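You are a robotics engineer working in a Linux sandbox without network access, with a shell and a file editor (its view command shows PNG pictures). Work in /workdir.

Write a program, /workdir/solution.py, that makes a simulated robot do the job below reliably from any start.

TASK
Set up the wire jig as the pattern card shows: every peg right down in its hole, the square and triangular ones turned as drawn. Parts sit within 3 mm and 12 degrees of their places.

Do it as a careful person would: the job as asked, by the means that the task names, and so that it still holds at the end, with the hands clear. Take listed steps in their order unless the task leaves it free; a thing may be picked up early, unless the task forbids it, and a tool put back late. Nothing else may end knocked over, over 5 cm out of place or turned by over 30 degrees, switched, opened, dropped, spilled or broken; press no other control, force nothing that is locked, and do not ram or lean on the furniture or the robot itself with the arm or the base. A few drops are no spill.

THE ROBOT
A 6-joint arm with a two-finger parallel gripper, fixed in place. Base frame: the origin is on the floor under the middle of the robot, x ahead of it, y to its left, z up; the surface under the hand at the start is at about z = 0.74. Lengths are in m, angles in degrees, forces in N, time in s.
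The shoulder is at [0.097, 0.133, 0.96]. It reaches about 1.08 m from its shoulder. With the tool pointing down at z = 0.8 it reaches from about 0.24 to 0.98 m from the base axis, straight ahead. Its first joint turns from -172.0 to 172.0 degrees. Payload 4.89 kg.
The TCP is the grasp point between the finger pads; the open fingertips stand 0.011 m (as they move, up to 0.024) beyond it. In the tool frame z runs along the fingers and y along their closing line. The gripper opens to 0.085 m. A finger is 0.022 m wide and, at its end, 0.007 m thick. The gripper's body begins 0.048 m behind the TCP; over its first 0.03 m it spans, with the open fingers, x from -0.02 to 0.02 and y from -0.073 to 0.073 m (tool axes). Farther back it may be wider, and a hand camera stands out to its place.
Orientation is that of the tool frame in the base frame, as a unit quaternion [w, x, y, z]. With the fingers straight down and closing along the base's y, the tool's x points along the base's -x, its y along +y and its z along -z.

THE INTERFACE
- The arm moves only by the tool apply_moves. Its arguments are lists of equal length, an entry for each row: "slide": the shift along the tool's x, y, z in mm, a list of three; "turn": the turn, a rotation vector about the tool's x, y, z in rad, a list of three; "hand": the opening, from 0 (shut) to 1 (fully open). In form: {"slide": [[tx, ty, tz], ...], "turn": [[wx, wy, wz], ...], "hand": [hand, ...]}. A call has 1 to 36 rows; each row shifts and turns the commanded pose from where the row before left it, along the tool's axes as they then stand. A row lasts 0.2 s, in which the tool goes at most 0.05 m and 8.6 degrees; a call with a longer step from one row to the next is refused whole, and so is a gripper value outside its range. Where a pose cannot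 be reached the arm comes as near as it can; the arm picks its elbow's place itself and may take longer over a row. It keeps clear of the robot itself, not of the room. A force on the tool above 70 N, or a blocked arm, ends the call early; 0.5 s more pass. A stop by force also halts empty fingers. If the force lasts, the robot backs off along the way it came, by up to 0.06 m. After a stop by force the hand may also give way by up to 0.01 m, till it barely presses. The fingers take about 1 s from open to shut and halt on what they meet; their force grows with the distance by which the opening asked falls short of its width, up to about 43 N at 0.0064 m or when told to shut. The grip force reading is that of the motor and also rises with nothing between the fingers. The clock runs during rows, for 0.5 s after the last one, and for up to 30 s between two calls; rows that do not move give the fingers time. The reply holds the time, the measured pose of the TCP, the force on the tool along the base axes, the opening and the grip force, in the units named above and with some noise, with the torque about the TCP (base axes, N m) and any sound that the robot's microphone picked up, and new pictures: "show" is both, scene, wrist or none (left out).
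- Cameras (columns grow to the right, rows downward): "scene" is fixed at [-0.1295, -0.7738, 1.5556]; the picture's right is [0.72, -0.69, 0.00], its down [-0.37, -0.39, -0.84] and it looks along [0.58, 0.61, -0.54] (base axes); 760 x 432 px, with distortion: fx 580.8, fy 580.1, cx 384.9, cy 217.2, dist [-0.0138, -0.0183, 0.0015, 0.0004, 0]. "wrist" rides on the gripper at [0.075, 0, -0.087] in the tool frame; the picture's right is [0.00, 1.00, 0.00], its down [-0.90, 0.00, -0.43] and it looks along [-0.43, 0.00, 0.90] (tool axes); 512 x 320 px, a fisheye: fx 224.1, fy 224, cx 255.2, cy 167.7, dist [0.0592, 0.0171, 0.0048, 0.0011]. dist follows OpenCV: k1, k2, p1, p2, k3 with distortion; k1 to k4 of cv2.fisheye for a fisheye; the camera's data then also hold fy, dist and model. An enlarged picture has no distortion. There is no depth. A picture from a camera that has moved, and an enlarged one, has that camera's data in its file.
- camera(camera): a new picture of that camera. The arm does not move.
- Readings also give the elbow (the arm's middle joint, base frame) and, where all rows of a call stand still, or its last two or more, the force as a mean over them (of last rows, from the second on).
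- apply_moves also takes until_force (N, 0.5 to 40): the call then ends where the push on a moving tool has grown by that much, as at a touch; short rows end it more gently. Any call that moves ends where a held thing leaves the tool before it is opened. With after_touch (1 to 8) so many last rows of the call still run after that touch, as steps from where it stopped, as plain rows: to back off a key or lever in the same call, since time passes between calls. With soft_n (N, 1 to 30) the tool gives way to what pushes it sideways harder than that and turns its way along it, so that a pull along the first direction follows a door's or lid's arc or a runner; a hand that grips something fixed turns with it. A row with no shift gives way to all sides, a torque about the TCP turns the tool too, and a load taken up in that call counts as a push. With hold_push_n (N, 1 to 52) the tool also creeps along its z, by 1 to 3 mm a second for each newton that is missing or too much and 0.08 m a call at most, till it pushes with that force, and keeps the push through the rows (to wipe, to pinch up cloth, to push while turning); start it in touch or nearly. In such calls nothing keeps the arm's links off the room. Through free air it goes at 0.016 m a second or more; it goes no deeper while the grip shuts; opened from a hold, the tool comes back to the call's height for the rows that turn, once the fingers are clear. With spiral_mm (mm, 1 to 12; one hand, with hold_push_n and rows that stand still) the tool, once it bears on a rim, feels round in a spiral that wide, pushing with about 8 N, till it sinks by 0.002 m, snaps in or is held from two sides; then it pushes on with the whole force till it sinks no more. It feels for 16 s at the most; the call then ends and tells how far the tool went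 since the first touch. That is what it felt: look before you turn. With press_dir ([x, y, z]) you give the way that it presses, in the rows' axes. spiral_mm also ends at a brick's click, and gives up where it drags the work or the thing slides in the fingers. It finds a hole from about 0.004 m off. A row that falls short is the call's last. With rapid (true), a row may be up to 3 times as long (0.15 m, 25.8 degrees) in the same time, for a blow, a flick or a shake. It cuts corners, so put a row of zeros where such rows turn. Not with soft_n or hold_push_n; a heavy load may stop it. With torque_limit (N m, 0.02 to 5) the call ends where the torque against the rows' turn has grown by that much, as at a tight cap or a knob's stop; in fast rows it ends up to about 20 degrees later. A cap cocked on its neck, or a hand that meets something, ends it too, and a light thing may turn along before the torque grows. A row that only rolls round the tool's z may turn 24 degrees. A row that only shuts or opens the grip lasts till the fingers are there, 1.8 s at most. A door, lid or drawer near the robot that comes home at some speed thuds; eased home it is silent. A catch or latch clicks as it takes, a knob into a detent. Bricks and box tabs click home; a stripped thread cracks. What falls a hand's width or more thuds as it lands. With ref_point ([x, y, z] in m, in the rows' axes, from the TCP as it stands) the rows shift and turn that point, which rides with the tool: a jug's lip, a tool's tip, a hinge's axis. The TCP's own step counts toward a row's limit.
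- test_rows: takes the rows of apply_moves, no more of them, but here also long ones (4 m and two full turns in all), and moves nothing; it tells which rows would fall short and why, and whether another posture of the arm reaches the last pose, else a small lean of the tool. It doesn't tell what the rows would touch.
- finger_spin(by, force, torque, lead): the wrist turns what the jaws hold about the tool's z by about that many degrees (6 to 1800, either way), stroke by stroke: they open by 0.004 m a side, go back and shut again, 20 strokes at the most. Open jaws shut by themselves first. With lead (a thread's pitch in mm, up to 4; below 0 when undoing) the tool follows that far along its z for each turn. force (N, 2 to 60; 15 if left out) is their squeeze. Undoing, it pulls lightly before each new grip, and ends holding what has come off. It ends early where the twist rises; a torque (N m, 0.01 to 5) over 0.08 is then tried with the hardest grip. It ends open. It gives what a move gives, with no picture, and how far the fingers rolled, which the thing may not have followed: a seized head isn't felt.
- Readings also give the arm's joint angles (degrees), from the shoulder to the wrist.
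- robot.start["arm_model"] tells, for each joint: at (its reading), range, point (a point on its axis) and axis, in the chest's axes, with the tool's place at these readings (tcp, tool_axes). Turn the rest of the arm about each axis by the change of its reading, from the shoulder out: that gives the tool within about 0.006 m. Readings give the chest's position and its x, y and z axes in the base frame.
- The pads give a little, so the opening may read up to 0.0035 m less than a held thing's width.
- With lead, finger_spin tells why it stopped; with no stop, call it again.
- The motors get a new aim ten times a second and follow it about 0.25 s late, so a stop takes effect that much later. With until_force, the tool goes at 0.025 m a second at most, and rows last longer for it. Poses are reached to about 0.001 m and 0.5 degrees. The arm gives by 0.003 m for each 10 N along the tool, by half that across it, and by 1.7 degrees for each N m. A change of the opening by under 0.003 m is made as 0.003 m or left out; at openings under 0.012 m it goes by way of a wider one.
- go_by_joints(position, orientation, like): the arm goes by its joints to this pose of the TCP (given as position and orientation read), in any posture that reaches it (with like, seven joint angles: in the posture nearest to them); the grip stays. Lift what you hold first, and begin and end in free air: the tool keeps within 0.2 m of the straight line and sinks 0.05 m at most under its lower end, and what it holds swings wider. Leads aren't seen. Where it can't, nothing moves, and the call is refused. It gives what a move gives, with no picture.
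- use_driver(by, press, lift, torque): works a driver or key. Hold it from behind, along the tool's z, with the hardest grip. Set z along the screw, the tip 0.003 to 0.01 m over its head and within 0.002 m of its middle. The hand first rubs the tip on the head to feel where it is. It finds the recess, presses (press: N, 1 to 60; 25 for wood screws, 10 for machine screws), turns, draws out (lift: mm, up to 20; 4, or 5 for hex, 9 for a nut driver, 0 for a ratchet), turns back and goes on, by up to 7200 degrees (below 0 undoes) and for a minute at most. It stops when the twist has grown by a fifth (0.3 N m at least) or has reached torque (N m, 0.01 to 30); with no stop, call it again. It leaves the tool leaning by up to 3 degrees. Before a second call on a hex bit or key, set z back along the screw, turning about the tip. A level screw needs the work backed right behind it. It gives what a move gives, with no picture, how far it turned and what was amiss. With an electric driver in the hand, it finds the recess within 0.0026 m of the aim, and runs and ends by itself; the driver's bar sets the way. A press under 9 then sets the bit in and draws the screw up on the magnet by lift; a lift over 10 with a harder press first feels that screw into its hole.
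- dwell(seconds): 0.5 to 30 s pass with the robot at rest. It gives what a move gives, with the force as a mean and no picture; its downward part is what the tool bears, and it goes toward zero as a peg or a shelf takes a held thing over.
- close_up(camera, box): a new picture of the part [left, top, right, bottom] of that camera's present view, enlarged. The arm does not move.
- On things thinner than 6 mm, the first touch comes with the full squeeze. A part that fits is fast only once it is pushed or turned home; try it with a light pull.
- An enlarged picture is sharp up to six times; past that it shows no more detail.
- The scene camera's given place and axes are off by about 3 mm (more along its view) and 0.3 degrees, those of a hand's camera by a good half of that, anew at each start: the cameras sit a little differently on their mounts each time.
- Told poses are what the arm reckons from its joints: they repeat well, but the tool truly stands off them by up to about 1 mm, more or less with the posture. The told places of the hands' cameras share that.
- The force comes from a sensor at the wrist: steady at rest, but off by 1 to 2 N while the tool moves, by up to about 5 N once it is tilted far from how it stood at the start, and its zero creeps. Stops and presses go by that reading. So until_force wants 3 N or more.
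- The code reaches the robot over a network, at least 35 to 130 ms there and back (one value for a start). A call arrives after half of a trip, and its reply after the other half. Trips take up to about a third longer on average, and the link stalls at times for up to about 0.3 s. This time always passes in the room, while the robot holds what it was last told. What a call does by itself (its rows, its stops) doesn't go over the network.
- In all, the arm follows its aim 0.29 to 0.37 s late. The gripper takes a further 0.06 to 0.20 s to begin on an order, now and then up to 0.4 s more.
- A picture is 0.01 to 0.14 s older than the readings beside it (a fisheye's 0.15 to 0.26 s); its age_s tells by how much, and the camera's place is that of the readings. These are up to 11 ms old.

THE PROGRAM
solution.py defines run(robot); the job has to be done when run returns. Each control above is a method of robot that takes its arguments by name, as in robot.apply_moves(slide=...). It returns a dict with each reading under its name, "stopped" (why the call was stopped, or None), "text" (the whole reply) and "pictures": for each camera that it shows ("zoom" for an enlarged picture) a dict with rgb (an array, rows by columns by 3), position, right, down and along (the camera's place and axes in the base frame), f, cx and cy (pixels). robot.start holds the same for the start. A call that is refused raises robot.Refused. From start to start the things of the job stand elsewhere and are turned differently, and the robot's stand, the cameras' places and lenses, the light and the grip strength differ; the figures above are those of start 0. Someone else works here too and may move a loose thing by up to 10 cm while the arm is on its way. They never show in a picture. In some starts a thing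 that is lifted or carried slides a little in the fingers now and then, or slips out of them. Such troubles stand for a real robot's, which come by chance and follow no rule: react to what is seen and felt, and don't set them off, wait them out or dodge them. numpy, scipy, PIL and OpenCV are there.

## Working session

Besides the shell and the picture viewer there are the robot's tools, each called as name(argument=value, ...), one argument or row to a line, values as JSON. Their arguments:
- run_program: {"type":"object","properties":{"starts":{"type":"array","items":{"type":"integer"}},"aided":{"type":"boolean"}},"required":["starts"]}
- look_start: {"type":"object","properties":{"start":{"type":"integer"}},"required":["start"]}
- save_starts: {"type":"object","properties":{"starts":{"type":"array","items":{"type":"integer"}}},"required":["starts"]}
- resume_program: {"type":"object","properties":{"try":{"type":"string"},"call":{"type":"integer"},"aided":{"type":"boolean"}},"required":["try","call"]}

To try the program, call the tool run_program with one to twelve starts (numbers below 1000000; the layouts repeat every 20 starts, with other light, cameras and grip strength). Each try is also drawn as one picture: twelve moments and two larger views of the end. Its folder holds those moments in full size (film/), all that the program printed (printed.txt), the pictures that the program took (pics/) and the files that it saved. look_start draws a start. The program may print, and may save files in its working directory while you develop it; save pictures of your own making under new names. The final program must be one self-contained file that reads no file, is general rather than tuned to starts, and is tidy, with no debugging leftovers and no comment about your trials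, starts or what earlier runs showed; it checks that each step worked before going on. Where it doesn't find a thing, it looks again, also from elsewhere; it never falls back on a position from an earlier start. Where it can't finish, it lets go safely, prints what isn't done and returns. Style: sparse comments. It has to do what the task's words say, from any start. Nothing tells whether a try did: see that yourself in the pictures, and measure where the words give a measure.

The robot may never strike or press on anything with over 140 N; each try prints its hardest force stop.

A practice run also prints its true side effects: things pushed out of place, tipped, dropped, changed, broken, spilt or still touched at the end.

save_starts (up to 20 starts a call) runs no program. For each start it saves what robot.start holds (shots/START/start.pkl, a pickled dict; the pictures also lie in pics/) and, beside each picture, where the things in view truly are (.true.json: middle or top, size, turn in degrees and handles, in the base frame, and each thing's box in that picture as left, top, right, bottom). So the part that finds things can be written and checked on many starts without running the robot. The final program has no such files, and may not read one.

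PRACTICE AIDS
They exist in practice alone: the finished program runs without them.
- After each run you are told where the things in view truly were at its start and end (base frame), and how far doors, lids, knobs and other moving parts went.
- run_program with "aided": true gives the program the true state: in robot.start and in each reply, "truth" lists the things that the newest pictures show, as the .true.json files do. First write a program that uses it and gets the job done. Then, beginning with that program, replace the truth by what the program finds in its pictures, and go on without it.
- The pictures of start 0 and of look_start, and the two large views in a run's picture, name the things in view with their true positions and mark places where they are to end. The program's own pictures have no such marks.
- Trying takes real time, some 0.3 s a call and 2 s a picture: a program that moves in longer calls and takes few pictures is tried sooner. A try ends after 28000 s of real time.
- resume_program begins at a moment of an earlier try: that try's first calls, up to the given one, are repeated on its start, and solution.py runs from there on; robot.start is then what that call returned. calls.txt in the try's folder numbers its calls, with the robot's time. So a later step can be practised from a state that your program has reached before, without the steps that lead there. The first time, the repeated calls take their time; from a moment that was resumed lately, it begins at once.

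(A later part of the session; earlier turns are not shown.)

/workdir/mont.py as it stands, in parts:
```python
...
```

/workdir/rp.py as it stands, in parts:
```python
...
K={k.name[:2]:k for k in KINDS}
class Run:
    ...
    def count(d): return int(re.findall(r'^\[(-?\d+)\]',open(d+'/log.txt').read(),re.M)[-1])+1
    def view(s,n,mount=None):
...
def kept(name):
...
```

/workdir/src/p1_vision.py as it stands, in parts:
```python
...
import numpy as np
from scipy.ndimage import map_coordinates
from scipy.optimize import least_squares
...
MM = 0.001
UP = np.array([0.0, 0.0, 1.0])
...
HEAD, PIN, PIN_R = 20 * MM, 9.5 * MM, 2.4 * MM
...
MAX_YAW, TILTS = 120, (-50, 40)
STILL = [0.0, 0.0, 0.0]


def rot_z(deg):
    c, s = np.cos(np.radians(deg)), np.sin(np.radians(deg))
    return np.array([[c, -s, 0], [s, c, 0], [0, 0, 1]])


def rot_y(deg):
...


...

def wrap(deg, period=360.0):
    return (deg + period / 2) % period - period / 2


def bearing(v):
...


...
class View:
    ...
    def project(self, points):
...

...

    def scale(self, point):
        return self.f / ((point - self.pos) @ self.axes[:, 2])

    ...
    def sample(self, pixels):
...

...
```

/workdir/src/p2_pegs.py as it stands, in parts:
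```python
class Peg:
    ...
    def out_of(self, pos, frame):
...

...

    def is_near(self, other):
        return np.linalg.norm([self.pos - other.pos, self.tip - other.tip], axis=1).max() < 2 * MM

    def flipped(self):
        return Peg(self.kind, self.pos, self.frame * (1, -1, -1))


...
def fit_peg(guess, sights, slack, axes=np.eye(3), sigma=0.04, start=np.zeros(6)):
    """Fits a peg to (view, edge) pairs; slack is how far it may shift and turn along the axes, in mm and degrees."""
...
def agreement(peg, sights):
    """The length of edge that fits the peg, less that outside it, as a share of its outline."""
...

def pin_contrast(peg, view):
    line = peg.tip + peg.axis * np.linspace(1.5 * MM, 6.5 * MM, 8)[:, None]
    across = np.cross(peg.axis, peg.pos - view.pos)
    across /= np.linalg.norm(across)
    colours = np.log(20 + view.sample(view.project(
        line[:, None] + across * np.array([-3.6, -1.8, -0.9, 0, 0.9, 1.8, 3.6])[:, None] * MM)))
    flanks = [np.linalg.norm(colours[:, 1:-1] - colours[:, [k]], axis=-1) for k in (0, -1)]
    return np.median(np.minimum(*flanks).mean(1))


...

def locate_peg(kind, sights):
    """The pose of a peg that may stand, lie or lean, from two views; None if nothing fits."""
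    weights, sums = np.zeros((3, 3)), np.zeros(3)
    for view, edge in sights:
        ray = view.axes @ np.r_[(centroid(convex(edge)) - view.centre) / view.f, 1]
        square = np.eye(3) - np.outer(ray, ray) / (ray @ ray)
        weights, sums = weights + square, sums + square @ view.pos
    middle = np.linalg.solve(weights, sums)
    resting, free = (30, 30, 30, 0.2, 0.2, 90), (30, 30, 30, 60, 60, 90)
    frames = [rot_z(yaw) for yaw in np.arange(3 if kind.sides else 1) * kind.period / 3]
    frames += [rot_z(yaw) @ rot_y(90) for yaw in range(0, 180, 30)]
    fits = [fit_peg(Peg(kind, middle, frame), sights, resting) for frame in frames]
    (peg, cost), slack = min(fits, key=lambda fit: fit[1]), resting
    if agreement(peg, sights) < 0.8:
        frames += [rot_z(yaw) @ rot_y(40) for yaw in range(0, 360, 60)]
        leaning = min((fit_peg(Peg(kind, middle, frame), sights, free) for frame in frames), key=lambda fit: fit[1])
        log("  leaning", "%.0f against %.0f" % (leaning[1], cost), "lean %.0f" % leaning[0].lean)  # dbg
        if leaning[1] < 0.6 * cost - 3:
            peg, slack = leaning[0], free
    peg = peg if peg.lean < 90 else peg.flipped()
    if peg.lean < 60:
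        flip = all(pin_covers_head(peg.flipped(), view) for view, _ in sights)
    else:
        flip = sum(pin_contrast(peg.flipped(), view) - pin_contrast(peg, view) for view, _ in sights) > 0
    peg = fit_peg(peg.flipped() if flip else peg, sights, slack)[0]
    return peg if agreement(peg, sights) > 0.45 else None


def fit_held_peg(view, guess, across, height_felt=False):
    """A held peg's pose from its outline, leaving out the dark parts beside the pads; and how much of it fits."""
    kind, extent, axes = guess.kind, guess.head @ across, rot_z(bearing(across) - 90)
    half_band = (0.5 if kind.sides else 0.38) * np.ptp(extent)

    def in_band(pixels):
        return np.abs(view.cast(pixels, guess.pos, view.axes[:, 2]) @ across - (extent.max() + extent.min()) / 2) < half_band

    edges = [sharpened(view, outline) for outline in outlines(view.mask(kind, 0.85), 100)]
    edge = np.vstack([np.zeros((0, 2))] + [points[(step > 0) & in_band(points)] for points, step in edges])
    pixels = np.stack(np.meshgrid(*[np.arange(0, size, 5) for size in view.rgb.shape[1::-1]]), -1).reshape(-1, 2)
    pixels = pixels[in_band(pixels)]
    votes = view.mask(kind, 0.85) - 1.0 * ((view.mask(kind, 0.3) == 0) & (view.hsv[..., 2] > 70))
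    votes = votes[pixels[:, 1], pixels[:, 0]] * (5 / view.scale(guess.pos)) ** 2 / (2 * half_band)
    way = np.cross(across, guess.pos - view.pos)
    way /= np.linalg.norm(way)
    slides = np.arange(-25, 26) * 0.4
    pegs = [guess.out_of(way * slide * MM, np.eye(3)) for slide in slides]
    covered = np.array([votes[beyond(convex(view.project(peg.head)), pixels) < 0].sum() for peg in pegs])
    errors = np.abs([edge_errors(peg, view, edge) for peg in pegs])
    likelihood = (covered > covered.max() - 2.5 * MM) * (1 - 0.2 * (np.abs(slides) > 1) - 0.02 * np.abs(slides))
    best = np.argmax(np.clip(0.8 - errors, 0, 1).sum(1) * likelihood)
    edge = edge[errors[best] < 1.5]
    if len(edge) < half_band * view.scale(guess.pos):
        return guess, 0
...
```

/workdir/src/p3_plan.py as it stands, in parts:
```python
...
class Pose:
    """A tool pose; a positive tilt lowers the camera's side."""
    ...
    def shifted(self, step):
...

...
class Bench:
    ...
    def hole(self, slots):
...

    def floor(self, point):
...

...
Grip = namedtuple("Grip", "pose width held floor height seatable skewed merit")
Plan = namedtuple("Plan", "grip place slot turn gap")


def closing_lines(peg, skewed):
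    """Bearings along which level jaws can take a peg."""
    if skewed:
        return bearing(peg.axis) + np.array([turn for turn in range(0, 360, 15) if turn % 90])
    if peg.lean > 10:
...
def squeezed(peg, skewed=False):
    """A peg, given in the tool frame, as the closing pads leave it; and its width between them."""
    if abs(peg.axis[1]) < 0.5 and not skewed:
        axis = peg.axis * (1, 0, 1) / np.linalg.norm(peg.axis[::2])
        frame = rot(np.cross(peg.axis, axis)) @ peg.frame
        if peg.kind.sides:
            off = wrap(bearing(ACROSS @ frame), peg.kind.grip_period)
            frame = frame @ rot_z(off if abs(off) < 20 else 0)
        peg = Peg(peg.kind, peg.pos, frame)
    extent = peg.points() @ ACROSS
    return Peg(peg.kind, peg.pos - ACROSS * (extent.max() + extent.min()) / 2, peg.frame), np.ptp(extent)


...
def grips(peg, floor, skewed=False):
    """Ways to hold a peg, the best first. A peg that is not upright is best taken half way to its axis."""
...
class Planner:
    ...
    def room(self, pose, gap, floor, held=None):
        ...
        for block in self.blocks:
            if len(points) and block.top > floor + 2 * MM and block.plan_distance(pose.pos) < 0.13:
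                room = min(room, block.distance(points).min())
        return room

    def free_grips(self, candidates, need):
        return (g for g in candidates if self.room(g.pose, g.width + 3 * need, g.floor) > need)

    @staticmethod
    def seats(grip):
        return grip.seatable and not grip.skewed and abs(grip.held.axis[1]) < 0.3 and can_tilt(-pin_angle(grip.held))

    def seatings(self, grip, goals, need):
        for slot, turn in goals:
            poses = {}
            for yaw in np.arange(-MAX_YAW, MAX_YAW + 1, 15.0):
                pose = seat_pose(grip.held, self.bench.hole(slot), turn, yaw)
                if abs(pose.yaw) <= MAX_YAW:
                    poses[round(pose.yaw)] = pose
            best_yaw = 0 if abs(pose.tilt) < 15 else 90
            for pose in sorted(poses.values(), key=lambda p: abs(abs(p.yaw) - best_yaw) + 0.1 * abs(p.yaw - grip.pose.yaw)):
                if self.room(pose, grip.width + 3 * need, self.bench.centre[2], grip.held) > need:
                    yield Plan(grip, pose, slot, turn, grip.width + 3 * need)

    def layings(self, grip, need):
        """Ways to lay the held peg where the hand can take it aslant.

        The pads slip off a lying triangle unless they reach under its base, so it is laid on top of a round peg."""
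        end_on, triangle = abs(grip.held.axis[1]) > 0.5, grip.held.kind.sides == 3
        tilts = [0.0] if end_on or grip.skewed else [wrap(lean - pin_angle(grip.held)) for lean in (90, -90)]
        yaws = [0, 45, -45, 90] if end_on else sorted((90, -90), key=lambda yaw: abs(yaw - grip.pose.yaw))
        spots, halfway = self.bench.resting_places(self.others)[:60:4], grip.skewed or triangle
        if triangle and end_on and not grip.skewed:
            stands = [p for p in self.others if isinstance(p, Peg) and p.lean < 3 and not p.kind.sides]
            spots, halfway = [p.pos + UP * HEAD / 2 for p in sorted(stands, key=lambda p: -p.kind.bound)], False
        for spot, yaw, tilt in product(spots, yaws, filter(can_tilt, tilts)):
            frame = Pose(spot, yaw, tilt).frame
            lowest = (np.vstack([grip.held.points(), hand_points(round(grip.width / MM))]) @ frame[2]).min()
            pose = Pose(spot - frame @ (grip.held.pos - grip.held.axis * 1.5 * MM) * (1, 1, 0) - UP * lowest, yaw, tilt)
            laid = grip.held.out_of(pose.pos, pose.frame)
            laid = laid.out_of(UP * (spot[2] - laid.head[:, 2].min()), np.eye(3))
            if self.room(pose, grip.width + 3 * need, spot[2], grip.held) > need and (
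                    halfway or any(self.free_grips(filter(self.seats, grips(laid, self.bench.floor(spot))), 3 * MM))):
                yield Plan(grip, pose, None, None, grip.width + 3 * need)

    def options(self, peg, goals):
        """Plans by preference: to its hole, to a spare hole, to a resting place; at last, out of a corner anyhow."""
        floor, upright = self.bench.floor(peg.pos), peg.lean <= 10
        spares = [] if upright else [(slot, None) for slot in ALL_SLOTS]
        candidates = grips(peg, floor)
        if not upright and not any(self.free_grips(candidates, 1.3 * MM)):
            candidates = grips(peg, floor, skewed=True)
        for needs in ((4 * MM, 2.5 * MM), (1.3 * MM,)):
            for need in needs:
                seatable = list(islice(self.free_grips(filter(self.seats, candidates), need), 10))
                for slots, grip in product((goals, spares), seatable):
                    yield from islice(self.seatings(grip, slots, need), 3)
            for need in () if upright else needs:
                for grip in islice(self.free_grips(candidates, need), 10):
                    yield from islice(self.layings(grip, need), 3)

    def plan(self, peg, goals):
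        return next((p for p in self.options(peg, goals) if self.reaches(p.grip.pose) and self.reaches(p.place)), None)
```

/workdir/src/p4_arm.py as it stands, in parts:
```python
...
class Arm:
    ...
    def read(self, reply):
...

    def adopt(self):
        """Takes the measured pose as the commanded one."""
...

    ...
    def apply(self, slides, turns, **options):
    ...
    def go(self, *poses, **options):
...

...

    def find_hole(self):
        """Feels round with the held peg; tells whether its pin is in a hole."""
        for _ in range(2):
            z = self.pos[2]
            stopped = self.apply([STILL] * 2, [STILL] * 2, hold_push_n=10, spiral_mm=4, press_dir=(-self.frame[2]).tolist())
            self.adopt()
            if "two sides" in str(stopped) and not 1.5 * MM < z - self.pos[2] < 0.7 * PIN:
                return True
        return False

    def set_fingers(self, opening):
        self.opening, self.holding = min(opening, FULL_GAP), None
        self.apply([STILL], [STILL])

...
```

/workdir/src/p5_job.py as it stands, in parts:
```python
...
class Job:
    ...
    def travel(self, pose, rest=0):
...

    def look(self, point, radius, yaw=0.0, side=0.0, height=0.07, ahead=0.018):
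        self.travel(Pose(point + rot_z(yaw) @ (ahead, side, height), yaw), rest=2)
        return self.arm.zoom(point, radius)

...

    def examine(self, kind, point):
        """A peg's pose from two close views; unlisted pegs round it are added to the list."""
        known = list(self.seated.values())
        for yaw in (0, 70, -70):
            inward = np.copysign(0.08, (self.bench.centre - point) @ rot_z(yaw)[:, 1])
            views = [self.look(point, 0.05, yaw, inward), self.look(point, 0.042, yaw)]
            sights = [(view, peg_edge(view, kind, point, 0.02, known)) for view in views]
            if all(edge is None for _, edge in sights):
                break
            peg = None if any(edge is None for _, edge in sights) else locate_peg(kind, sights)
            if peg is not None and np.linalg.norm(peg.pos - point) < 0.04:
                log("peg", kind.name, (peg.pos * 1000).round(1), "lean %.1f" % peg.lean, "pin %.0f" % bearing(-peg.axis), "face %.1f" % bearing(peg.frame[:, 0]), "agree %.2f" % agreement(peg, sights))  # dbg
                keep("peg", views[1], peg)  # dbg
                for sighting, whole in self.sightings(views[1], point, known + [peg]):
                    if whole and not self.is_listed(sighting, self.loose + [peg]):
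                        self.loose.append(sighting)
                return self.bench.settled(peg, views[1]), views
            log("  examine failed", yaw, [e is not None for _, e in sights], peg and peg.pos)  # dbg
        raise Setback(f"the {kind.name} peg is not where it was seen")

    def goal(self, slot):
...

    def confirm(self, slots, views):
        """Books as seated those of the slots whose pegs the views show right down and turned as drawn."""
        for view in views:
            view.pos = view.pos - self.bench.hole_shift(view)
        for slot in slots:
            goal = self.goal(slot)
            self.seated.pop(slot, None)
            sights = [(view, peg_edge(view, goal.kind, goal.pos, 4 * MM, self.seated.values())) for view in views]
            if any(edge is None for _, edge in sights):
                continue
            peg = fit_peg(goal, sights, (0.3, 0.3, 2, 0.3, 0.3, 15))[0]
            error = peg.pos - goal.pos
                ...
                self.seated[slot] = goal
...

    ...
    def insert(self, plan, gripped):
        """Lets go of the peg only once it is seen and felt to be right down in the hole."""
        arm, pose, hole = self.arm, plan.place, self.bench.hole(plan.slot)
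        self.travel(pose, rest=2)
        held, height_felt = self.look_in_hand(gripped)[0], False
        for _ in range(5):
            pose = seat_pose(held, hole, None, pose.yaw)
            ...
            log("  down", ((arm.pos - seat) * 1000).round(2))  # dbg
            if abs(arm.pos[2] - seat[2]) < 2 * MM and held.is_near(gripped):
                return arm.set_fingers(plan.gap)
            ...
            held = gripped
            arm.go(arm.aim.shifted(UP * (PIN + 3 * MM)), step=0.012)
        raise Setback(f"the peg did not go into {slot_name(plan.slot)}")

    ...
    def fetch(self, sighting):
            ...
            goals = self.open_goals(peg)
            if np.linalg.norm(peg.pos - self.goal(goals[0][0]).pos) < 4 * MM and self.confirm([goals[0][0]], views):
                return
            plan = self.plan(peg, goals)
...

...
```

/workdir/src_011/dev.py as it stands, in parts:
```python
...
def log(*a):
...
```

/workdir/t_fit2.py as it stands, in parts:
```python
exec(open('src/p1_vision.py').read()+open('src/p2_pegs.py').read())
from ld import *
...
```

View /workdir/v/b.png

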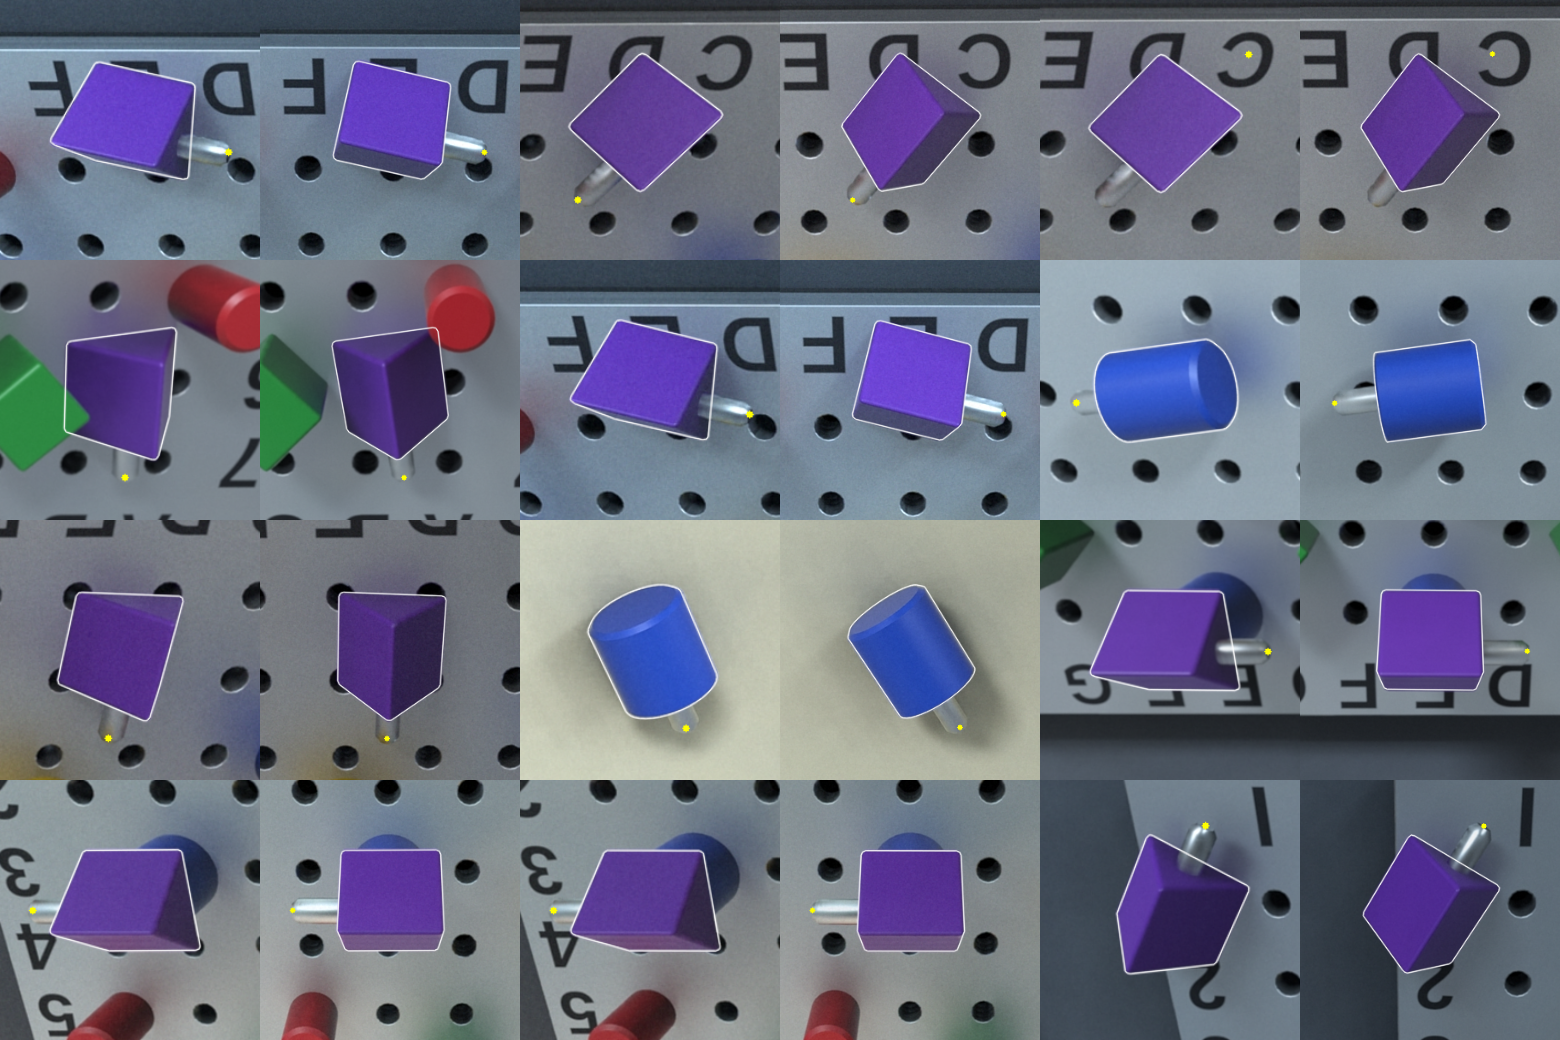

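```bash
cd /workdir && cat > t10.py <<'EOF'
from rp import *
import sys
def measure(peg, view):
    sight = (peg.pos - view.pos) / np.linalg.norm(peg.pos - view.pos)
    peg = peg if peg.axis @ sight > 0 else peg.flipped()
    across = np.cross(peg.axis, sight); across /= np.linalg.norm(across)
    line = peg.pos - peg.axis * HEAD / 2 + np.cross(across, peg.axis) * np.linspace(0, 2.5, 6)[:, None] * MM
    colours = np.log(20 + view.sample(view.project(line[:, None] + across * np.array([-4, -1.4, -0.7, 0, 0.7, 1.4, 4])[:, None] * MM)))
    flanks = [np.linalg.norm(colours[:, 1:-1] - colours[:, [k]], axis=-1) for k in (0, -1)]
    return np.minimum(*flanks).mean(), peg.axis @ sight, peg
rows=[]
for d in sorted(glob.glob('runs/00[78]_*')+glob.glob('runs/01[1345]_*')):
    n=d.split('/')[1]
    try: r=Run(n); ks=kept(n)
    except Exception as e: continue
    for e in ks:
        if e[0]!='peg': continue
        p=Peg(K[e[2][:2]],e[3],e[4])
        for j in (e[1]-1,e[1]):
            v=r.view(j); c,f,q=measure(p,v)
            rows.append((q.axis@p.axis>0,f,c,n,j,e[2][:2],p.lean))
pickle.dump(rows,open('v/pin.pkl','wb'))
for lo,hi in ((0.2,0.3),(0.3,0.4),(0.4,0.7),(0.7,1.1)):
    for pin in (True,False):
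        R=sorted([r for r in rows if r[0]==pin and lo<=r[1]<hi],key=lambda r:r[2]*(1 if pin else -1))
        if R: print(lo,hi,pin,len(R),'median %.2f'%np.median([r[2] for r in R]),[(round(r[2],2),r[3],r[4],r[5],round(r[6])) for r in R[:4]])
EOF
export OMP_NUM_THREADS=1; python3 t10.py | sed 's/np.float64//g'
```

```text
0.2 0.3 True 15 median 0.71 [((0.03), '011_start27', 50, 'tr', 90), ((0.51), '015_start31', 88, 'tr', 90), ((0.55), '014_start27', 71, 'tr', 90), ((0.56), '015_start34', 75, 'sq', 90)]
0.2 0.3 False 34 median 0.04 [((0.08), '015_start32', 57, 'me', 90), ((0.07), '011_start27', 157, 'tr', 90), ((0.07), '011_start27', 137, 'tr', 90), ((0.07), '015_start36', 82, 'sq', 90)]
0.3 0.4 True 11 median 0.75 [((0.56), '015_start31', 106, 'tr', 90), ((0.63), '015_start32', 70, 'tr', 90), ((0.7), '011_start25', 34, 'tr', 90), ((0.71), '011_start25', 107, 'tr', 90)]
0.3 0.4 False 33 median 0.05 [((0.28), '015_start34', 137, 'tr', 90), ((0.26), '011_start29', 22, 'me', 90), ((0.18), '015_start34', 138, 'tr', 90), ((0.17), '015_start35', 119, 'sm', 90)]
0.4 0.7 True 31 median 1.26 [((0.02), '015_start31', 31, 'sq', 90), ((0.04), '015_start33', 33, 'sq', 90), ((0.59), '015_start31', 87, 'tr', 90), ((0.81), '015_start31', 98, 'tr', 90)]
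0.4 0.7 False 33 median 0.04 [((0.29), '008_start9', 22, 'me', 90), ((0.15), '015_start35', 110, 'sm', 90), ((0.12), '011_start16', 17, 'me', 90), ((0.09), '008_start16', 17, 'me', 90)]
0.7 1.1 True 2 median 0.58 [((0.42), '011_start25', 147, 'tr', 180), ((0.74), '011_start25', 148, 'tr', 180)]
0.7 1.1 False 668 median 0.03 [((0.07), '011_start16', 45, 'sq', 0), ((0.07), '008_start16', 81, 'me', 0), ((0.06), '008_start16', 91, 'sm', 0), ((0.06), '008_start15', 75, 'sm', 0)]
```

```bash
cd /workdir && python3 - <<'EOF'
def sub(path, a, b, n=1):
    s=open(path).read(); assert s.count(a)==n,(path,a,s.count(a)); open(path,'w').write(s.replace(a,b))
def cut(path, a, b, new):
    s=open(path).read(); i=s.index(a); j=s.index(b,i) if b else len(s); open(path,'w').write(s[:i]+new+s[j:])
P='src/p1_vision.py'
sub(P,'''    def scale(self, point):''','''    def sight(self, point):
        return unit(point - self.pos)

    def scale(self, point):''')
sub(P,'''def wrap(deg''','''def unit(v):
    return v / np.linalg.norm(v)


def wrap(deg''')
sub(P,'from scipy.ndimage import map_coordinates','from scipy.ndimage import map_coordinates')
P='src/p2_pegs.py'
cut(P,'def pin_contrast(','def locate_peg(','''def with_pin(peg, view):
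    """The peg the right way round, by whether a pin stands out against the end that faces the view."""
    peg = peg if peg.axis @ view.sight(peg.pos) > 0 else peg.flipped()
    across = unit(np.cross(peg.axis, view.sight(peg.pos)))
    line = peg.pos - peg.axis * HEAD / 2 + np.outer(np.linspace(0, 2.5 * MM, 6), np.cross(across, peg.axis))
    spots = line[:, None] + np.outer([-4, -1.4, -0.7, 0, 0.7, 1.4, 4], across) * MM
    colours = np.log(20 + view.sample(view.project(spots)))
    contrast = np.minimum(*[np.linalg.norm(colours[:, 1:-1] - colours[:, [k]], axis=-1) for k in (0, -1)]).mean()
    log("  pin contrast %.2f facing %.2f" % (contrast, peg.axis @ view.sight(peg.pos)))  # dbg
    return peg if contrast > 0.33 else peg.flipped()


''')
cut(P,'    resting, free = (30','def fit_held_peg(','''    frames = [rot_z(yaw) for yaw in np.arange(3 if kind.sides else 1) * kind.period / 3]
    frames += [rot_z(yaw) @ rot_y(90) for yaw in range(0, 180, 30)]
    peg, cost = min((fit_peg(Peg(kind, middle, frame), sights, RESTING) for frame in frames), key=lambda fit: fit[1])
    if agreement(peg, sights) < 0.8:
        frames += [rot_z(yaw) @ rot_y(40) for yaw in range(0, 360, 60)]
        leaning = min((fit_peg(Peg(kind, middle, frame), sights, LEANING) for frame in frames), key=lambda fit: fit[1])
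        log("  leaning", "%.0f against %.0f" % (leaning[1], cost), "lean %.0f" % leaning[0].lean)  # dbg
        if leaning[1] < 0.6 * cost - 3:
            peg = leaning[0]
    return peg if agreement(peg, sights) > 0.45 else None


''')
sub(P,'''    """The pose of a peg that may stand, lie or lean, from two views; None if nothing fits."""''','''    """The pose of a head that may stand, lie or lean, from two views; None if nothing fits."""''')
sub(P,'''    way = np.cross(across, guess.pos - view.pos)
    way /= np.linalg.norm(way)
''','''    way = unit(np.cross(across, view.sight(guess.pos)))
''')
cut(P,'    def is_near(','    def flipped(','')
sub('src/p1_vision.py','STILL = [0.0, 0.0, 0.0]\n','''STILL = [0.0, 0.0, 0.0]

# How far a fit may shift (mm) and turn (degrees) a peg along the base axes.
RESTING, LEANING = (30, 30, 30, 0.2, 0.2, 90), (30, 30, 30, 60, 60, 90)
SEATED = (0.3, 0.3, 2, 0.3, 0.3, 15)
''')

P='src/p3_plan.py'
sub(P,'peg.axis * (1, 0, 1) / np.linalg.norm(peg.axis[::2])','unit(peg.axis * (1, 0, 1))')
sub(P,'''Plan = namedtuple("Plan", "grip place slot turn gap")
''','''Plan = namedtuple("Plan", "grip place slot turn gap")

# How much wider than the peg the fingers open, and how far the hand stays from other things.
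Margin = namedtuple("Margin", "opening room")
ROOMY = [Margin(12 * MM, 4 * MM), Margin(12 * MM, 2.5 * MM), Margin(7.5 * MM, 2.5 * MM)]
TIGHT = [Margin(7.5 * MM, 1.3 * MM), Margin(4 * MM, 1.3 * MM)]
''')
cut(P,'    def free_grips(','    @staticmethod','''    def free_grips(self, candidates, margin):
        return (g for g in candidates if self.room(g.pose, g.width + margin.opening, g.floor) > margin.room)

''')
sub(P,'def seatings(self, grip, goals, need):','def seatings(self, grip, goals, margin):\n        gap = grip.width + margin.opening')
sub(P,'''self.room(pose, grip.width + 3 * need, self.bench.centre[2], grip.held) > need:
                    yield Plan(grip, pose, slot, turn, grip.width + 3 * need)''','''self.room(pose, gap, self.bench.centre[2], grip.held) > margin.room:
                    yield Plan(grip, pose, slot, turn, gap)''')
sub(P,'def layings(self, grip, need):','def layings(self, grip, margin):')
sub(P,'''            if self.room(pose, grip.width + 3 * need, spot[2], grip.held) > need and (
                    halfway or any(self.free_grips(filter(self.seats, grips(laid, self.bench.floor(spot))), 3 * MM))):
                yield Plan(grip, pose, None, None, grip.width + 3 * need)''','''            if self.room(pose, grip.width + margin.opening, spot[2], grip.held) > margin.room and (
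                    halfway or any(self.free_grips(filter(self.seats, grips(laid, self.bench.floor(spot))), ONWARD))):
                yield Plan(grip, pose, None, None, grip.width + margin.opening)''')
sub(P,'TIGHT = [Margin(7.5 * MM, 1.3 * MM), Margin(4 * MM, 1.3 * MM)]\n','TIGHT = [Margin(7.5 * MM, 1.3 * MM), Margin(4 * MM, 1.3 * MM)]\nONWARD = Margin(9 * MM, 3 * MM)\n')
cut(P,'        if not upright and not any(','    def plan(','''        if not upright and not any(self.free_grips(candidates, TIGHT[-1])):
            candidates = grips(peg, floor, skewed=True)
        for margins in (ROOMY, TIGHT):
            for margin in margins:
                seatable = list(islice(self.free_grips(filter(self.seats, candidates), margin), 10))
                for slots, grip in product((goals, spares), seatable):
                    yield from islice(self.seatings(grip, slots, margin), 3)
            for margin in [] if upright else margins:
                for grip in islice(self.free_grips(candidates, margin), 10):
                    yield from islice(self.layings(grip, margin), 3)

''')

P='src/p4_arm.py'
cut(P,'    def find_hole(','    def set_fingers(','''    def find_hole(self):
        """Feels round with the held peg; tells whether its pin is caught in a hole and sinks no further."""
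        for _ in range(3):
            z = self.pos[2]
            stopped = self.apply([STILL] * 2, [STILL] * 2, hold_push_n=10, spiral_mm=4, press_dir=(-self.frame[2]).tolist())
            self.adopt()
            if "two sides" in str(stopped) and z - self.pos[2] < 1.5 * MM:
                return True
        return False

''')

P='src/p5_job.py'
sub(P,'''    def look(self, point, radius, yaw=0.0, side=0.0, height=0.07, ahead=0.018):
        self.travel(Pose(point + rot_z(yaw) @ (ahead, side, height), yaw), rest=2)''','''    def look(self, point, radius, yaw=0.0, side=0.0, height=0.07, ahead=0.018, tilt=0.0):
        self.travel(Pose(point + rot_z(yaw) @ rot_y(-tilt) @ (ahead, side, height), yaw, tilt), rest=2)''')
sub(P,'''            if peg is not None and np.linalg.norm(peg.pos - point) < 0.04:
''','''            if peg is not None and np.linalg.norm(peg.pos - point) < 0.04:
                peg = fit_peg(with_pin(peg, self.end_view(peg, views)), sights, RESTING)[0]
''')
sub(P,'''    def examine(self, kind, point):''','''    def end_view(self, peg, views):
        """A view that shows one end of a peg's head."""
        for view in reversed(views):
            if abs(view.sight(peg.pos) @ peg.axis) > 0.45:
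                return view
        return self.look(peg.pos, 0.03, wrap(bearing(peg.axis), 180), tilt=20)

    def examine(self, kind, point):''')
sub(P,'(0.3, 0.3, 2, 0.3, 0.3, 15)','SEATED')
sub(P,'''            if np.linalg.norm(peg.pos - self.goal(goals[0][0]).pos) < 4 * MM and self.confirm([goals[0][0]], views):
''','''            if np.linalg.norm(peg.tip - self.goal(goals[0][0]).tip) < 4 * MM and self.confirm([goals[0][0]], views):
''')
sub(P,'''        """Lets go of the peg only once it is seen and felt to be right down in the hole."""''','''        """Lets go of the peg only once it is felt to be right down in the hole."""''')
sub(P,'''[0], False
        for _ in range(5):''','''[0], False
        for _ in range(4):''')
cut(P,'            if abs(arm.pos[2] - seat[2]) < 2 * MM and held','            arm.go(arm.aim.shifted(UP * (PIN + 3','''            if arm.find_hole():
                log("  in", ((arm.pos - seat) * 1000).round(2))  # dbg
                arm.set_fingers(plan.gap)
                return
            log("  no hole", ((arm.pos - seat) * 1000).round(2))  # dbg
            held = gripped = held.out_of((seat[2] + PIN - arm.pos[2]) * arm.frame[2], np.eye(3))
            height_felt = True
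''')
EOF
python3 build.py x_drop.py; export OMP_NUM_THREADS=1; python3 mc.py 100
```

```text
1304 lines
plate Counter({'lay': 64, 'goal': 29, 'spare': 4, None: 3}) time [0.  0.2 0.7]
   33 sm 11 [  6. -52.] 6;   36 tr 4 [26.  2.] 13;   70 sm 8 [34. -7.] -105;
board Counter({'lay': 53, 'goal': 41, 'spare': 6}) time [0.  0.1 0.4]
```

run_program(
  starts=[37,38,39,40,41,42],
)

```text
start 37: the program ran to its end; ended at 945 s after 617 calls; force stops 0; side effects: none; picture: runs/016_start37/film.png
truly, at the start (base frame, m): large round peg middle [0.675, -0.21, 0.769], turned -90.0 degrees; medium round peg middle [0.675, 0.18, 0.769], turned -90.0 degrees; medium round peg middle [0.776, -0.164, 0.761], turned -83.0 degrees; medium round peg middle [0.62, 0.28, 0.769], turned -90.0 degrees; square peg middle [0.62, 0.18, 0.769], turned -45.0 degrees; square peg middle [0.683, -0.329, 0.767], turned 156.0 degrees; triangular peg middle [0.672, 0.228, 0.769], turned -60.0 degrees; small round peg middle [0.648, -0.112, 0.758], turned 2.0 degrees; small round peg middle [0.73, 0.18, 0.769], turned -90.0 degrees; small round peg middle [0.62, -0.21, 0.769], turned -90.0 degrees; small round peg middle [0.62, 0.23, 0.769], turned -90.0 degrees; small round peg middle [0.73, -0.21, 0.769], turned -90.0 degrees; small round peg middle [0.675, 0.28, 0.769], turned -90.0 degrees; steel peg plate middle [0.675, 0.01, 0.76], turned -90.0 degrees; grey project board middle [0.675, 0.01, 0.752], turned -90.0 degrees
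truly, at the end (base frame, m): large round peg middle [0.675, 0.01, 0.773], turned -89.0 degrees; medium round peg middle [0.657, -0.044, 0.773], turned -14.0 degrees; medium round peg middle [0.657, 0.064, 0.773], turned 33.0 degrees; medium round peg middle [0.729, 0.01, 0.773], turned -89.0 degrees; square peg middle [0.711, 0.046, 0.773], turned -90.0 degrees; square peg middle [0.711, -0.026, 0.773], turned -178.0 degrees; triangular peg middle [0.623, 0.008, 0.773], turned 31.0 degrees; small round peg middle [0.621, 0.046, 0.773], turned 81.0 degrees; small round peg middle [0.621, -0.026, 0.773], turned -60.0 degrees; small round peg middle [0.693, -0.062, 0.773], turned -90.0 degrees; small round peg middle [0.729, 0.082, 0.773], turned -89.0 degrees; small round peg middle [0.729, -0.062, 0.773], turned -90.0 degrees; small round peg middle [0.693, 0.082, 0.773], turned -90.0 degrees; steel peg plate middle [0.675, 0.01, 0.76], turned -90.0 degrees; grey project board middle [0.675, 0.01, 0.752], turned -90.0 degrees; pattern card middle [0.947, 0.01, 0.873], turned -90.0 degrees
Setback: practice drop
Setback: practice drop
Setback: practice drop
Setback: practice drop
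Setback: practice drop
Done: all 13 pegs are in their holes.

start 38: the program ran to its end; ended at 1134 s after 705 calls; force stops 0; side effects: none; picture: runs/016_start38/film.png
truly, at the start (base frame, m): large round peg middle [0.675, -0.31, 0.769], turned -90.0 degrees; medium round peg middle [0.675, 0.08, 0.769], turned -90.0 degrees; medium round peg middle [0.805, -0.253, 0.767], turned -22.0 degrees; medium round peg middle [0.62, 0.18, 0.769], turned -90.0 degrees; square peg middle [0.62, 0.08, 0.769], turned -45.0 degrees; square peg middle [0.675, -0.36, 0.769], turned -45.0 degrees; triangular peg middle [0.672, 0.128, 0.769], turned -60.0 degrees; small round peg middle [0.651, -0.212, 0.767], turned 11.0 degrees; small round peg middle [0.708, 0.028, 0.758], turned 1.0 degrees; small round peg middle [0.62, -0.31, 0.769], turned -90.0 degrees; small round peg middle [0.62, 0.13, 0.769], turned -90.0 degrees; small round peg middle [0.73, -0.31, 0.769], turned -90.0 degrees; small round peg middle [0.675, 0.18, 0.769], turned -90.0 degrees
truly, at the end (base frame, m): large round peg middle [0.675, -0.09, 0.773], turned -98.0 degrees; medium round peg middle [0.657, -0.144, 0.773], turned -117.0 degrees; medium round peg middle [0.729, -0.09, 0.773], turned -23.0 degrees; medium round peg middle [0.657, -0.037, 0.773], turned -90.0 degrees; square peg middle [0.711, -0.055, 0.773], turned -90.0 degrees; square peg middle [0.711, -0.127, 0.773], turned 1.0 degrees; triangular peg middle [0.622, -0.093, 0.773], turned 31.0 degrees; small round peg middle [0.693, -0.162, 0.773], turned 71.0 degrees; small round peg middle [0.621, -0.126, 0.773], turned 60.0 degrees; small round peg middle [0.729, -0.163, 0.773], turned -90.0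 degrees; small round peg middle [0.729, -0.019, 0.773], turned -90.0 degrees; small round peg middle [0.621, -0.054, 0.773], turned -119.0 degrees; small round peg middle [0.693, -0.018, 0.773], turned -90.0 degrees; steel peg plate middle [0.675, -0.09, 0.76], turned -90.0 degrees; grey project board middle [0.675, -0.09, 0.752], turned -90.0 degrees; pattern card middle [0.947, -0.09, 0.873], turned -90.0 degrees
Setback: the peg has left the fingers
Setback: practice drop
Setback: practice drop
Setback: practice drop
Setback: practice drop
Setback: practice drop
Done: all 13 pegs are in their holes.

start 39: the program ran to its end; ended at 984 s after 535 calls; force stops 0; side effects: none; picture: runs/016_start39/film.png
truly, at the start (base frame, m): large round peg middle [0.625, -0.26, 0.769], turned -90.0 degrees; medium round peg middle [0.625, 0.13, 0.769], turned -90.0 degrees; medium round peg middle [0.741, -0.181, 0.767], turned 136.0 degrees; medium round peg middle [0.57, 0.23, 0.769], turned -90.0 degrees; square peg middle [0.57, 0.13, 0.769], turned -45.0 degrees; square peg middle [0.643, -0.391, 0.767], turned -138.0 degrees; triangular peg middle [0.622, 0.178, 0.769], turned -60.0 degrees; small round peg middle [0.596, -0.178, 0.767], turned 147.0 degrees; small round peg middle [0.68, 0.13, 0.769], turned -90.0 degrees; small round peg middle [0.57, -0.26, 0.769], turned -90.0 degrees; small round peg middle [0.57, 0.18, 0.769], turned -90.0 degrees; small round peg middle [0.68, -0.26, 0.769], turned -90.0 degrees; small round peg middle [0.625, 0.23, 0.769], turned -90.0 degrees
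truly, at the end (base frame, m): large round peg middle [0.625, -0.04, 0.773], turned -80.0 degrees; medium round peg middle [0.607, 0.013, 0.773], turned 103.0 degrees; medium round peg middle [0.679, -0.04, 0.773], turned 137.0 degrees; medium round peg middle [0.607, -0.095, 0.773], turned 81.0 degrees; square peg middle [0.661, -0.005, 0.773], turned -90.0 degrees; square peg middle [0.661, -0.077, 0.773], turned -89.0 degrees; triangular peg middle [0.568, -0.041, 0.773], turned -89.0 degrees; small round peg middle [0.643, -0.112, 0.773], turned -123.0 degrees; small round peg middle [0.679, 0.032, 0.773], turned -90.0 degrees; small round peg middle [0.679, -0.112, 0.773], turned -90.0 degrees; small round peg middle [0.571, -0.005, 0.773], turned -119.0 degrees; small round peg middle [0.571, -0.076, 0.773], turned -60.0 degrees; small round peg middle [0.643, 0.032, 0.773], turned -87.0 degrees; steel peg plate middle [0.625, -0.041, 0.76], turned -90.0 degrees; grey project board middle [0.625, -0.04, 0.752], turned -90.0 degrees; pattern card middle [0.897, -0.04, 0.873], turned -90.0 degrees
Setback: practice drop
Setback: practice drop
Setback: practice drop
Setback: practice drop
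Done: all 13 pegs are in their holes.

start 40: the program ran to its end; ended at 993 s after 635 calls; force stops 0; side effects: none; picture: runs/016_start40/film.png
truly, at the start (base frame, m): large round peg middle [0.675, -0.26, 0.769], turned -90.0 degrees; medium round peg middle [0.675, 0.13, 0.769], turned -90.0 degrees; medium round peg middle [0.74, -0.178, 0.767], turned -117.0 degrees; medium round peg middle [0.62, 0.23, 0.769], turned -90.0 degrees; square peg middle [0.62, 0.13, 0.769], turned -45.0 degrees; square peg middle [0.668, -0.368, 0.767], turned -153.0 degrees; triangular peg middle [0.672, 0.179, 0.769], turned -60.0 degrees; small round peg middle [0.624, -0.174, 0.767], turned 47.0 degrees; small round peg middle [0.73, 0.13, 0.769], turned -90.0 degrees; small round peg middle [0.62, -0.26, 0.769], turned -90.0 degrees; small round peg middle [0.62, 0.18, 0.769], turned -90.0 degrees; small round peg middle [0.73, -0.26, 0.769], turned -90.0 degrees; small round peg middle [0.675, 0.23, 0.769], turned -90.0 degrees
truly, at the end (base frame, m): large round peg middle [0.675, -0.04, 0.773], turned -88.0 degrees; medium round peg middle [0.657, 0.014, 0.773], turned -59.0 degrees; medium round peg middle [0.657, -0.094, 0.773], turned 86.0 degrees; medium round peg middle [0.467, 0.489, 0.749], turned 143.0 degrees; square peg middle [0.711, -0.004, 0.773], turned 0.0 degrees; square peg middle [0.711, -0.076, 0.773], turned -180.0 degrees; triangular peg middle [0.622, -0.043, 0.773], turned 30.0 degrees; small round peg middle [0.693, -0.112, 0.773], turned 137.0 degrees; small round peg middle [0.621, -0.004, 0.773], turned -119.0 degrees; small round peg middle [0.729, -0.112, 0.773], turned -90.0 degrees; small round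 peg middle [0.729, 0.032, 0.773], turned -90.0 degrees; small round peg middle [0.621, -0.076, 0.773], turned -60.0 degrees; small round peg middle [0.693, 0.032, 0.773], turned -89.0 degrees; steel peg plate middle [0.675, -0.04, 0.76], turned -90.0 degrees; grey project board middle [0.675, -0.04, 0.752], turned -90.0 degrees; pattern card middle [0.947, -0.04, 0.873], turned -90.0 degrees
Setback: the fingers did not close on the peg
Setback: practice drop
Setback: practice drop
Setback: practice drop
Setback: practice drop
Setback: practice drop
Setback: the hand met something on its way
Setback: the hand met something on its way
Setback: the hand met something on its way
Setback: the hand met something on its way
Not done: no peg in E7

start 41: the program ran to its end; ended at 826 s after 516 calls; force stops 0; side effects: none; picture: runs/016_start41/film.png
truly, at the start (base frame, m): large round peg middle [0.625, -0.26, 0.769], turned -90.0 degrees; medium round peg middle [0.625, 0.13, 0.769], turned -90.0 degrees; medium round peg middle [0.68, -0.21, 0.769], turned -90.0 degrees; medium round peg middle [0.57, 0.23, 0.769], turned -90.0 degrees; square peg middle [0.579, 0.086, 0.767], turned 41.0 degrees; square peg middle [0.641, -0.38, 0.767], turned 7.0 degrees; triangular peg middle [0.622, 0.178, 0.769], turned -60.0 degrees; small round peg middle [0.57, -0.21, 0.769], turned -90.0 degrees; small round peg middle [0.68, 0.13, 0.769], turned -90.0 degrees; small round peg middle [0.57, -0.26, 0.769], turned -90.0 degrees; small round peg middle [0.57, 0.18, 0.769], turned -90.0 degrees; small round peg middle [0.68, -0.26, 0.769], turned -90.0 degrees; small round peg middle [0.625, 0.23, 0.769], turned -90.0 degrees
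truly, at the end (base frame, m): large round peg middle [0.625, -0.04, 0.773], turned -93.0 degrees; medium round peg middle [0.607, 0.014, 0.773], turned -56.0 degrees; medium round peg middle [0.679, -0.04, 0.773], turned -89.0 degrees; medium round peg middle [0.607, -0.094, 0.773], turned 9.0 degrees; square peg middle [0.661, -0.004, 0.773], turned 0.0 degrees; square peg middle [0.661, -0.076, 0.773], turned 0.0 degrees; triangular peg middle [0.568, -0.04, 0.773], turned -89.0 degrees; small round peg middle [0.571, -0.076, 0.773], turned -60.0 degrees; small round peg middle [0.571, -0.004, 0.773], turned -120.0 degrees; small round peg middle [0.643, -0.112, 0.773], turned -89.0 degrees; small round peg middle [0.679, 0.032, 0.773], turned -90.0 degrees; small round peg middle [0.679, -0.112, 0.773], turned -114.0 degrees; small round peg middle [0.643, 0.032, 0.773], turned -90.0 degrees; steel peg plate middle [0.625, -0.04, 0.76], turned -90.0 degrees; grey project board middle [0.625, -0.04, 0.752], turned -90.0 degrees; pattern card middle [0.9, -0.019, 0.873], turned -89.0 degrees
Setback: practice drop
Setback: practice drop
Setback: practice drop
Setback: practice drop
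Setback: practice drop
Done: all 13 pegs are in their holes.

start 42: the program ran to its end; ended at 665 s after 382 calls; force stops 0; side effects: none; picture: runs/016_start42/film.png
truly, at the start (base frame, m): large round peg middle [0.725, -0.36, 0.769], turned -90.0 degrees; medium round peg middle [0.725, 0.03, 0.769], turned -90.0 degrees; medium round peg middle [0.858, -0.267, 0.767], turned 81.0 degrees; medium round peg middle [0.67, 0.13, 0.769], turned -90.0 degrees; square peg middle [0.67, 0.03, 0.769], turned -45.0 degrees; square peg middle [0.754, -0.451, 0.767], turned 72.0 degrees; triangular peg middle [0.722, 0.078, 0.769], turned -60.0 degrees; small round peg middle [0.67, -0.31, 0.769], turned -90.0 degrees; small round peg middle [0.78, 0.03, 0.769], turned -90.0 degrees; small round peg middle [0.67, -0.36, 0.769], turned -90.0 degrees; small round peg middle [0.67, 0.08, 0.769], turned -90.0 degrees; small round peg middle [0.78, -0.36, 0.769], turned -90.0 degrees; small round peg middle [0.725, 0.13, 0.769], turned -90.0 degrees
truly, at the end (base frame, m): large round peg middle [0.721, -0.139, 0.773], turned -90.0 degrees; medium round peg middle [0.702, -0.193, 0.773], turned -59.0 degrees; medium round peg middle [0.775, -0.139, 0.773], turned 74.0 degrees; medium round peg middle [0.703, -0.085, 0.773], turned -89.0 degrees; square peg middle [0.757, -0.103, 0.773], turned -89.0 degrees; square peg middle [0.756, -0.175, 0.773], turned 91.0 degrees; triangular peg middle [0.663, -0.139, 0.773], turned -89.0 degrees; small round peg middle [0.666, -0.175, 0.773], turned -61.0 degrees; small round peg middle [0.775, -0.067, 0.773], turned -90.0 degrees; small round peg middle [0.738, -0.211, 0.773], turned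 -90.0 degrees; small round peg middle [0.667, -0.103, 0.773], turned -120.0 degrees; small round peg middle [0.775, -0.211, 0.773], turned -90.0 degrees; small round peg middle [0.739, -0.067, 0.773], turned -90.0 degrees; steel peg plate middle [0.721, -0.139, 0.76], turned -90.0 degrees; grey project board middle [0.722, -0.139, 0.752], turned -90.0 degrees; pattern card middle [0.997, -0.14, 0.873], turned -90.0 degrees
Setback: practice drop
Done: all 13 pegs are in their holes.
```

```bash
cd /workdir && grep "holes\|down\| in \[\|no hole\|\] peg\|spiral_mm\|mount" runs/016_start42/log.txt | sed 's/{.hold_push_n.*}//; s/stopped in row 2: it sank and bears again, or is held from two sides; the commanded pose is now the measured one/HELD/' | cut -c1-150 | head -120
```

```text
[6] mount [-1.85 -0.04  1.16  1.36  1.61  1.62 -0.47 -0.71 -0.44 -0.04] rms 0.129 [ 0.7242 -0.1392  0.7676] yaw -0.095
[13] peg medium round [ 857.5 -266.6  770.6] lean 0.3 pin -6 face -0.5 agree 1.00
[19] peg medium round [ 849.9 -283.5  760.3] lean 90.1 pin 88 face 77.3 agree 0.94
[21]   holes 5 [ 0.59  0.1  -0.16]
[21]   down [-0.38 -0.01  0.54]
[21]    apply 2  [ 777.1 -120.9  794.4] 0.0177 None
[21]    apply 2  [ 781.3 -121.8  794.2] 0.0177 None
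[21]    apply 2  [ 779.  -120.7  793.9] 0.0177 HELD
[21]   in [ 0.22  1.29 -0.46]
[22]   holes 6 [-1.48  0.75 -0.22]
[24] peg square [ 752.7 -450.8  769.5] lean 0.2 pin 140 face 26.7 agree 0.95
[26]   holes 6 [-1.59  0.38  0.21]
[26]   down [ 0.66 -0.7  -1.77]
[26]    apply 2  [ 763.3 -179.   793.5] 0.0159 None
[26]    apply 2  [ 762.6 -181.5  793.3] 0.0159 None
[26]    apply 2  [ 763.3 -180.6  793.5] 0.0159 None
[26]   no hole [ 1.06 -1.5  -1.57]
[27]   holes 7 [-4.06  0.79  0.22]
[27]   down [-0.51 -0.08 18.42]
[27]    apply 2  [ 760.9 -179.4  793.2] 0.0159 HELD
[27]    apply 2  [ 760.2 -180.1  793.4] 0.0159 HELD
[27]   in [-3.81  2.22  9.12]
[28]   holes 12 [-4.08  0.81  0.42]
[30] peg large round [ 721.2 -358.7  773.6] lean 0.4 pin -10 face 4.2 agree 0.96
[32]   holes 7 [-3.83  0.81  0.24]
[32]   down [-0.15 -0.83  0.42]
[32]    apply 2  [ 720.1 -138.9  796.6] 0.0261 HELD
[32]   in [-0.65 -0.03  0.32]
[33]   holes 10 [-3.86  0.83 -0.05]
[35] peg medium round [667.6 131.8 773.5] lean 0.3 pin 47 face 27.3 agree 0.83
[37]   holes 11 [-3.76  0.81  0.14]
[37]   down [ 0.65 -0.18 -0.12]
[37]    apply 2  [702.3 -86.  796.6] 0.018 HELD
[37]   in [ 0.05 -1.18 -0.32]
[38]   holes 12 [-3.89  0.96  0.03]
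[40] peg medium round [721.9  31.4 774.2] lean 0.3 pin 54 face 4.5 agree 0.76
[42]   holes 9 [-4.27  0.71  0.21]
[42]   down [0.35 0.02 9.14]
[42]    apply 2  [ 701.6 -193.9  797.4] 0.0177 HELD
[42]    apply 2  [ 700.8 -193.4  797.3] 0.0177 HELD
[42]   in [-1.15 -0.68  0.64]
[43]   holes 10 [-3.93  0.91  0.17]
[45] peg triangular [722.4  81.3 773.8] lean 0.3 pin 60 face 29.8 agree 0.98
[47]   holes 9 [-3.68  0.84  0.21]
[47]   down [-0.58  0.03  9.85]
[47]    apply 2  [ 668.5 -141.7  798. ] 0.0195 HELD
[47]    apply 2  [ 667.7 -142.2  798. ] 0.0195 HELD
[47]   in [ 0.32 -0.97  0.45]
[48]   holes 10 [-3.75  0.89  0.07]
[50] peg square [667.1  31.4 773.7] lean 0.1 pin 31 face -0.5 agree 0.98
[52]   holes 7 [-3.9   0.67 -0.2 ]
[52]   down [ 0.39 -0.36  0.53]
[52]    apply 2  [ 755.3 -103.1  797.7] 0.0159 HELD
[52]   in [-0.61 -0.06  0.53]
[53]   holes 11 [-4.08  0.48  0.1 ]
[55] peg small round [722.3 131.4 773.7] lean 0.2 pin 22 face 2.0 agree 0.98
[57]   holes 5 [-3.95  0.83  0.05]
[57]   down [ 0.45 -0.26  0.11]
[57]    apply 2  [739.8 -66.9 796.7] 0.012 HELD
[57]   in [1.35 0.14 0.01]
[58]   holes 7 [-3.72  0.69 -0.05]
[60] peg small round [667.2  81.4 774.1] lean 0.3 pin 25 face 3.1 agree 0.95
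[62]   holes 5 [-3.96  0.92  0.38]
[62]   down [ 0.27 -0.26 -0.01]
[62]    apply 2  [ 665.7 -103.7  796.4] 0.012 HELD
[62]   in [-0.23 -1.16  0.09]
[63]   holes 8 [-3.87  0.71  0.25]
[65] peg small round [ 666.  -358.5  773.6] lean 0.2 pin 4 face -2.7 agree 0.96
[67]   holes 3 [-4.19  0.79 -0.11]
[67]   down [ 0.31 -0.36  0.66]
[67]    apply 2  [ 737.9 -211.8  796.9] 0.012 HELD
[67]   in [-0.49 -1.06  0.46]
[68]   holes 7 [-4.08  0.76  0.45]
[70] peg small round [ 776.1 -358.9  772.9] lean 0.1 pin 25 face -2.5 agree 0.98
[72]   holes 4 [-4.    0.53 -0.05]
[72]   down [ 0.39 -0.31  0.09]
[72]    apply 2  [ 774.5 -210.8  796.2] 0.012 HELD
[72]   in [ 0.79  0.59 -0.11]
[73]   holes 3 [-4.06  0.72 -0.05]
[75] peg small round [ 666.1 -308.5  773.9] lean 0.2 pin -3 face -3.1 agree 0.98
[77]   holes 6 [-4.05  0.81 -0.07]
[77]   down [-0.05  0.16  0.52]
[77]    apply 2  [ 665.8 -175.4  796.3] 0.012 HELD
[77]   in [-0.75 -0.44  0.72]
[78]   holes 9 [-3.7   0.96 -0.02]
[80] peg small round [776.9  31.1 774.3] lean 0.2 pin 24 face 1.5 agree 0.96
[82]   holes 4 [-3.84  0.58 -0.05]
[82]   down [-0.19 -0.43  0.9 ]
[82]    apply 2  [773.5 -67.8 797.9] 0.012 HELD
[82]   in [-0.89 -0.63  1.1 ]
[83]   holes 3 [-3.67  0.82  0.16]
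[85]   holes 46 [-4.23  0.86  0.06]
[85]   holes 46 [-4.08  0.64  0.19]
```

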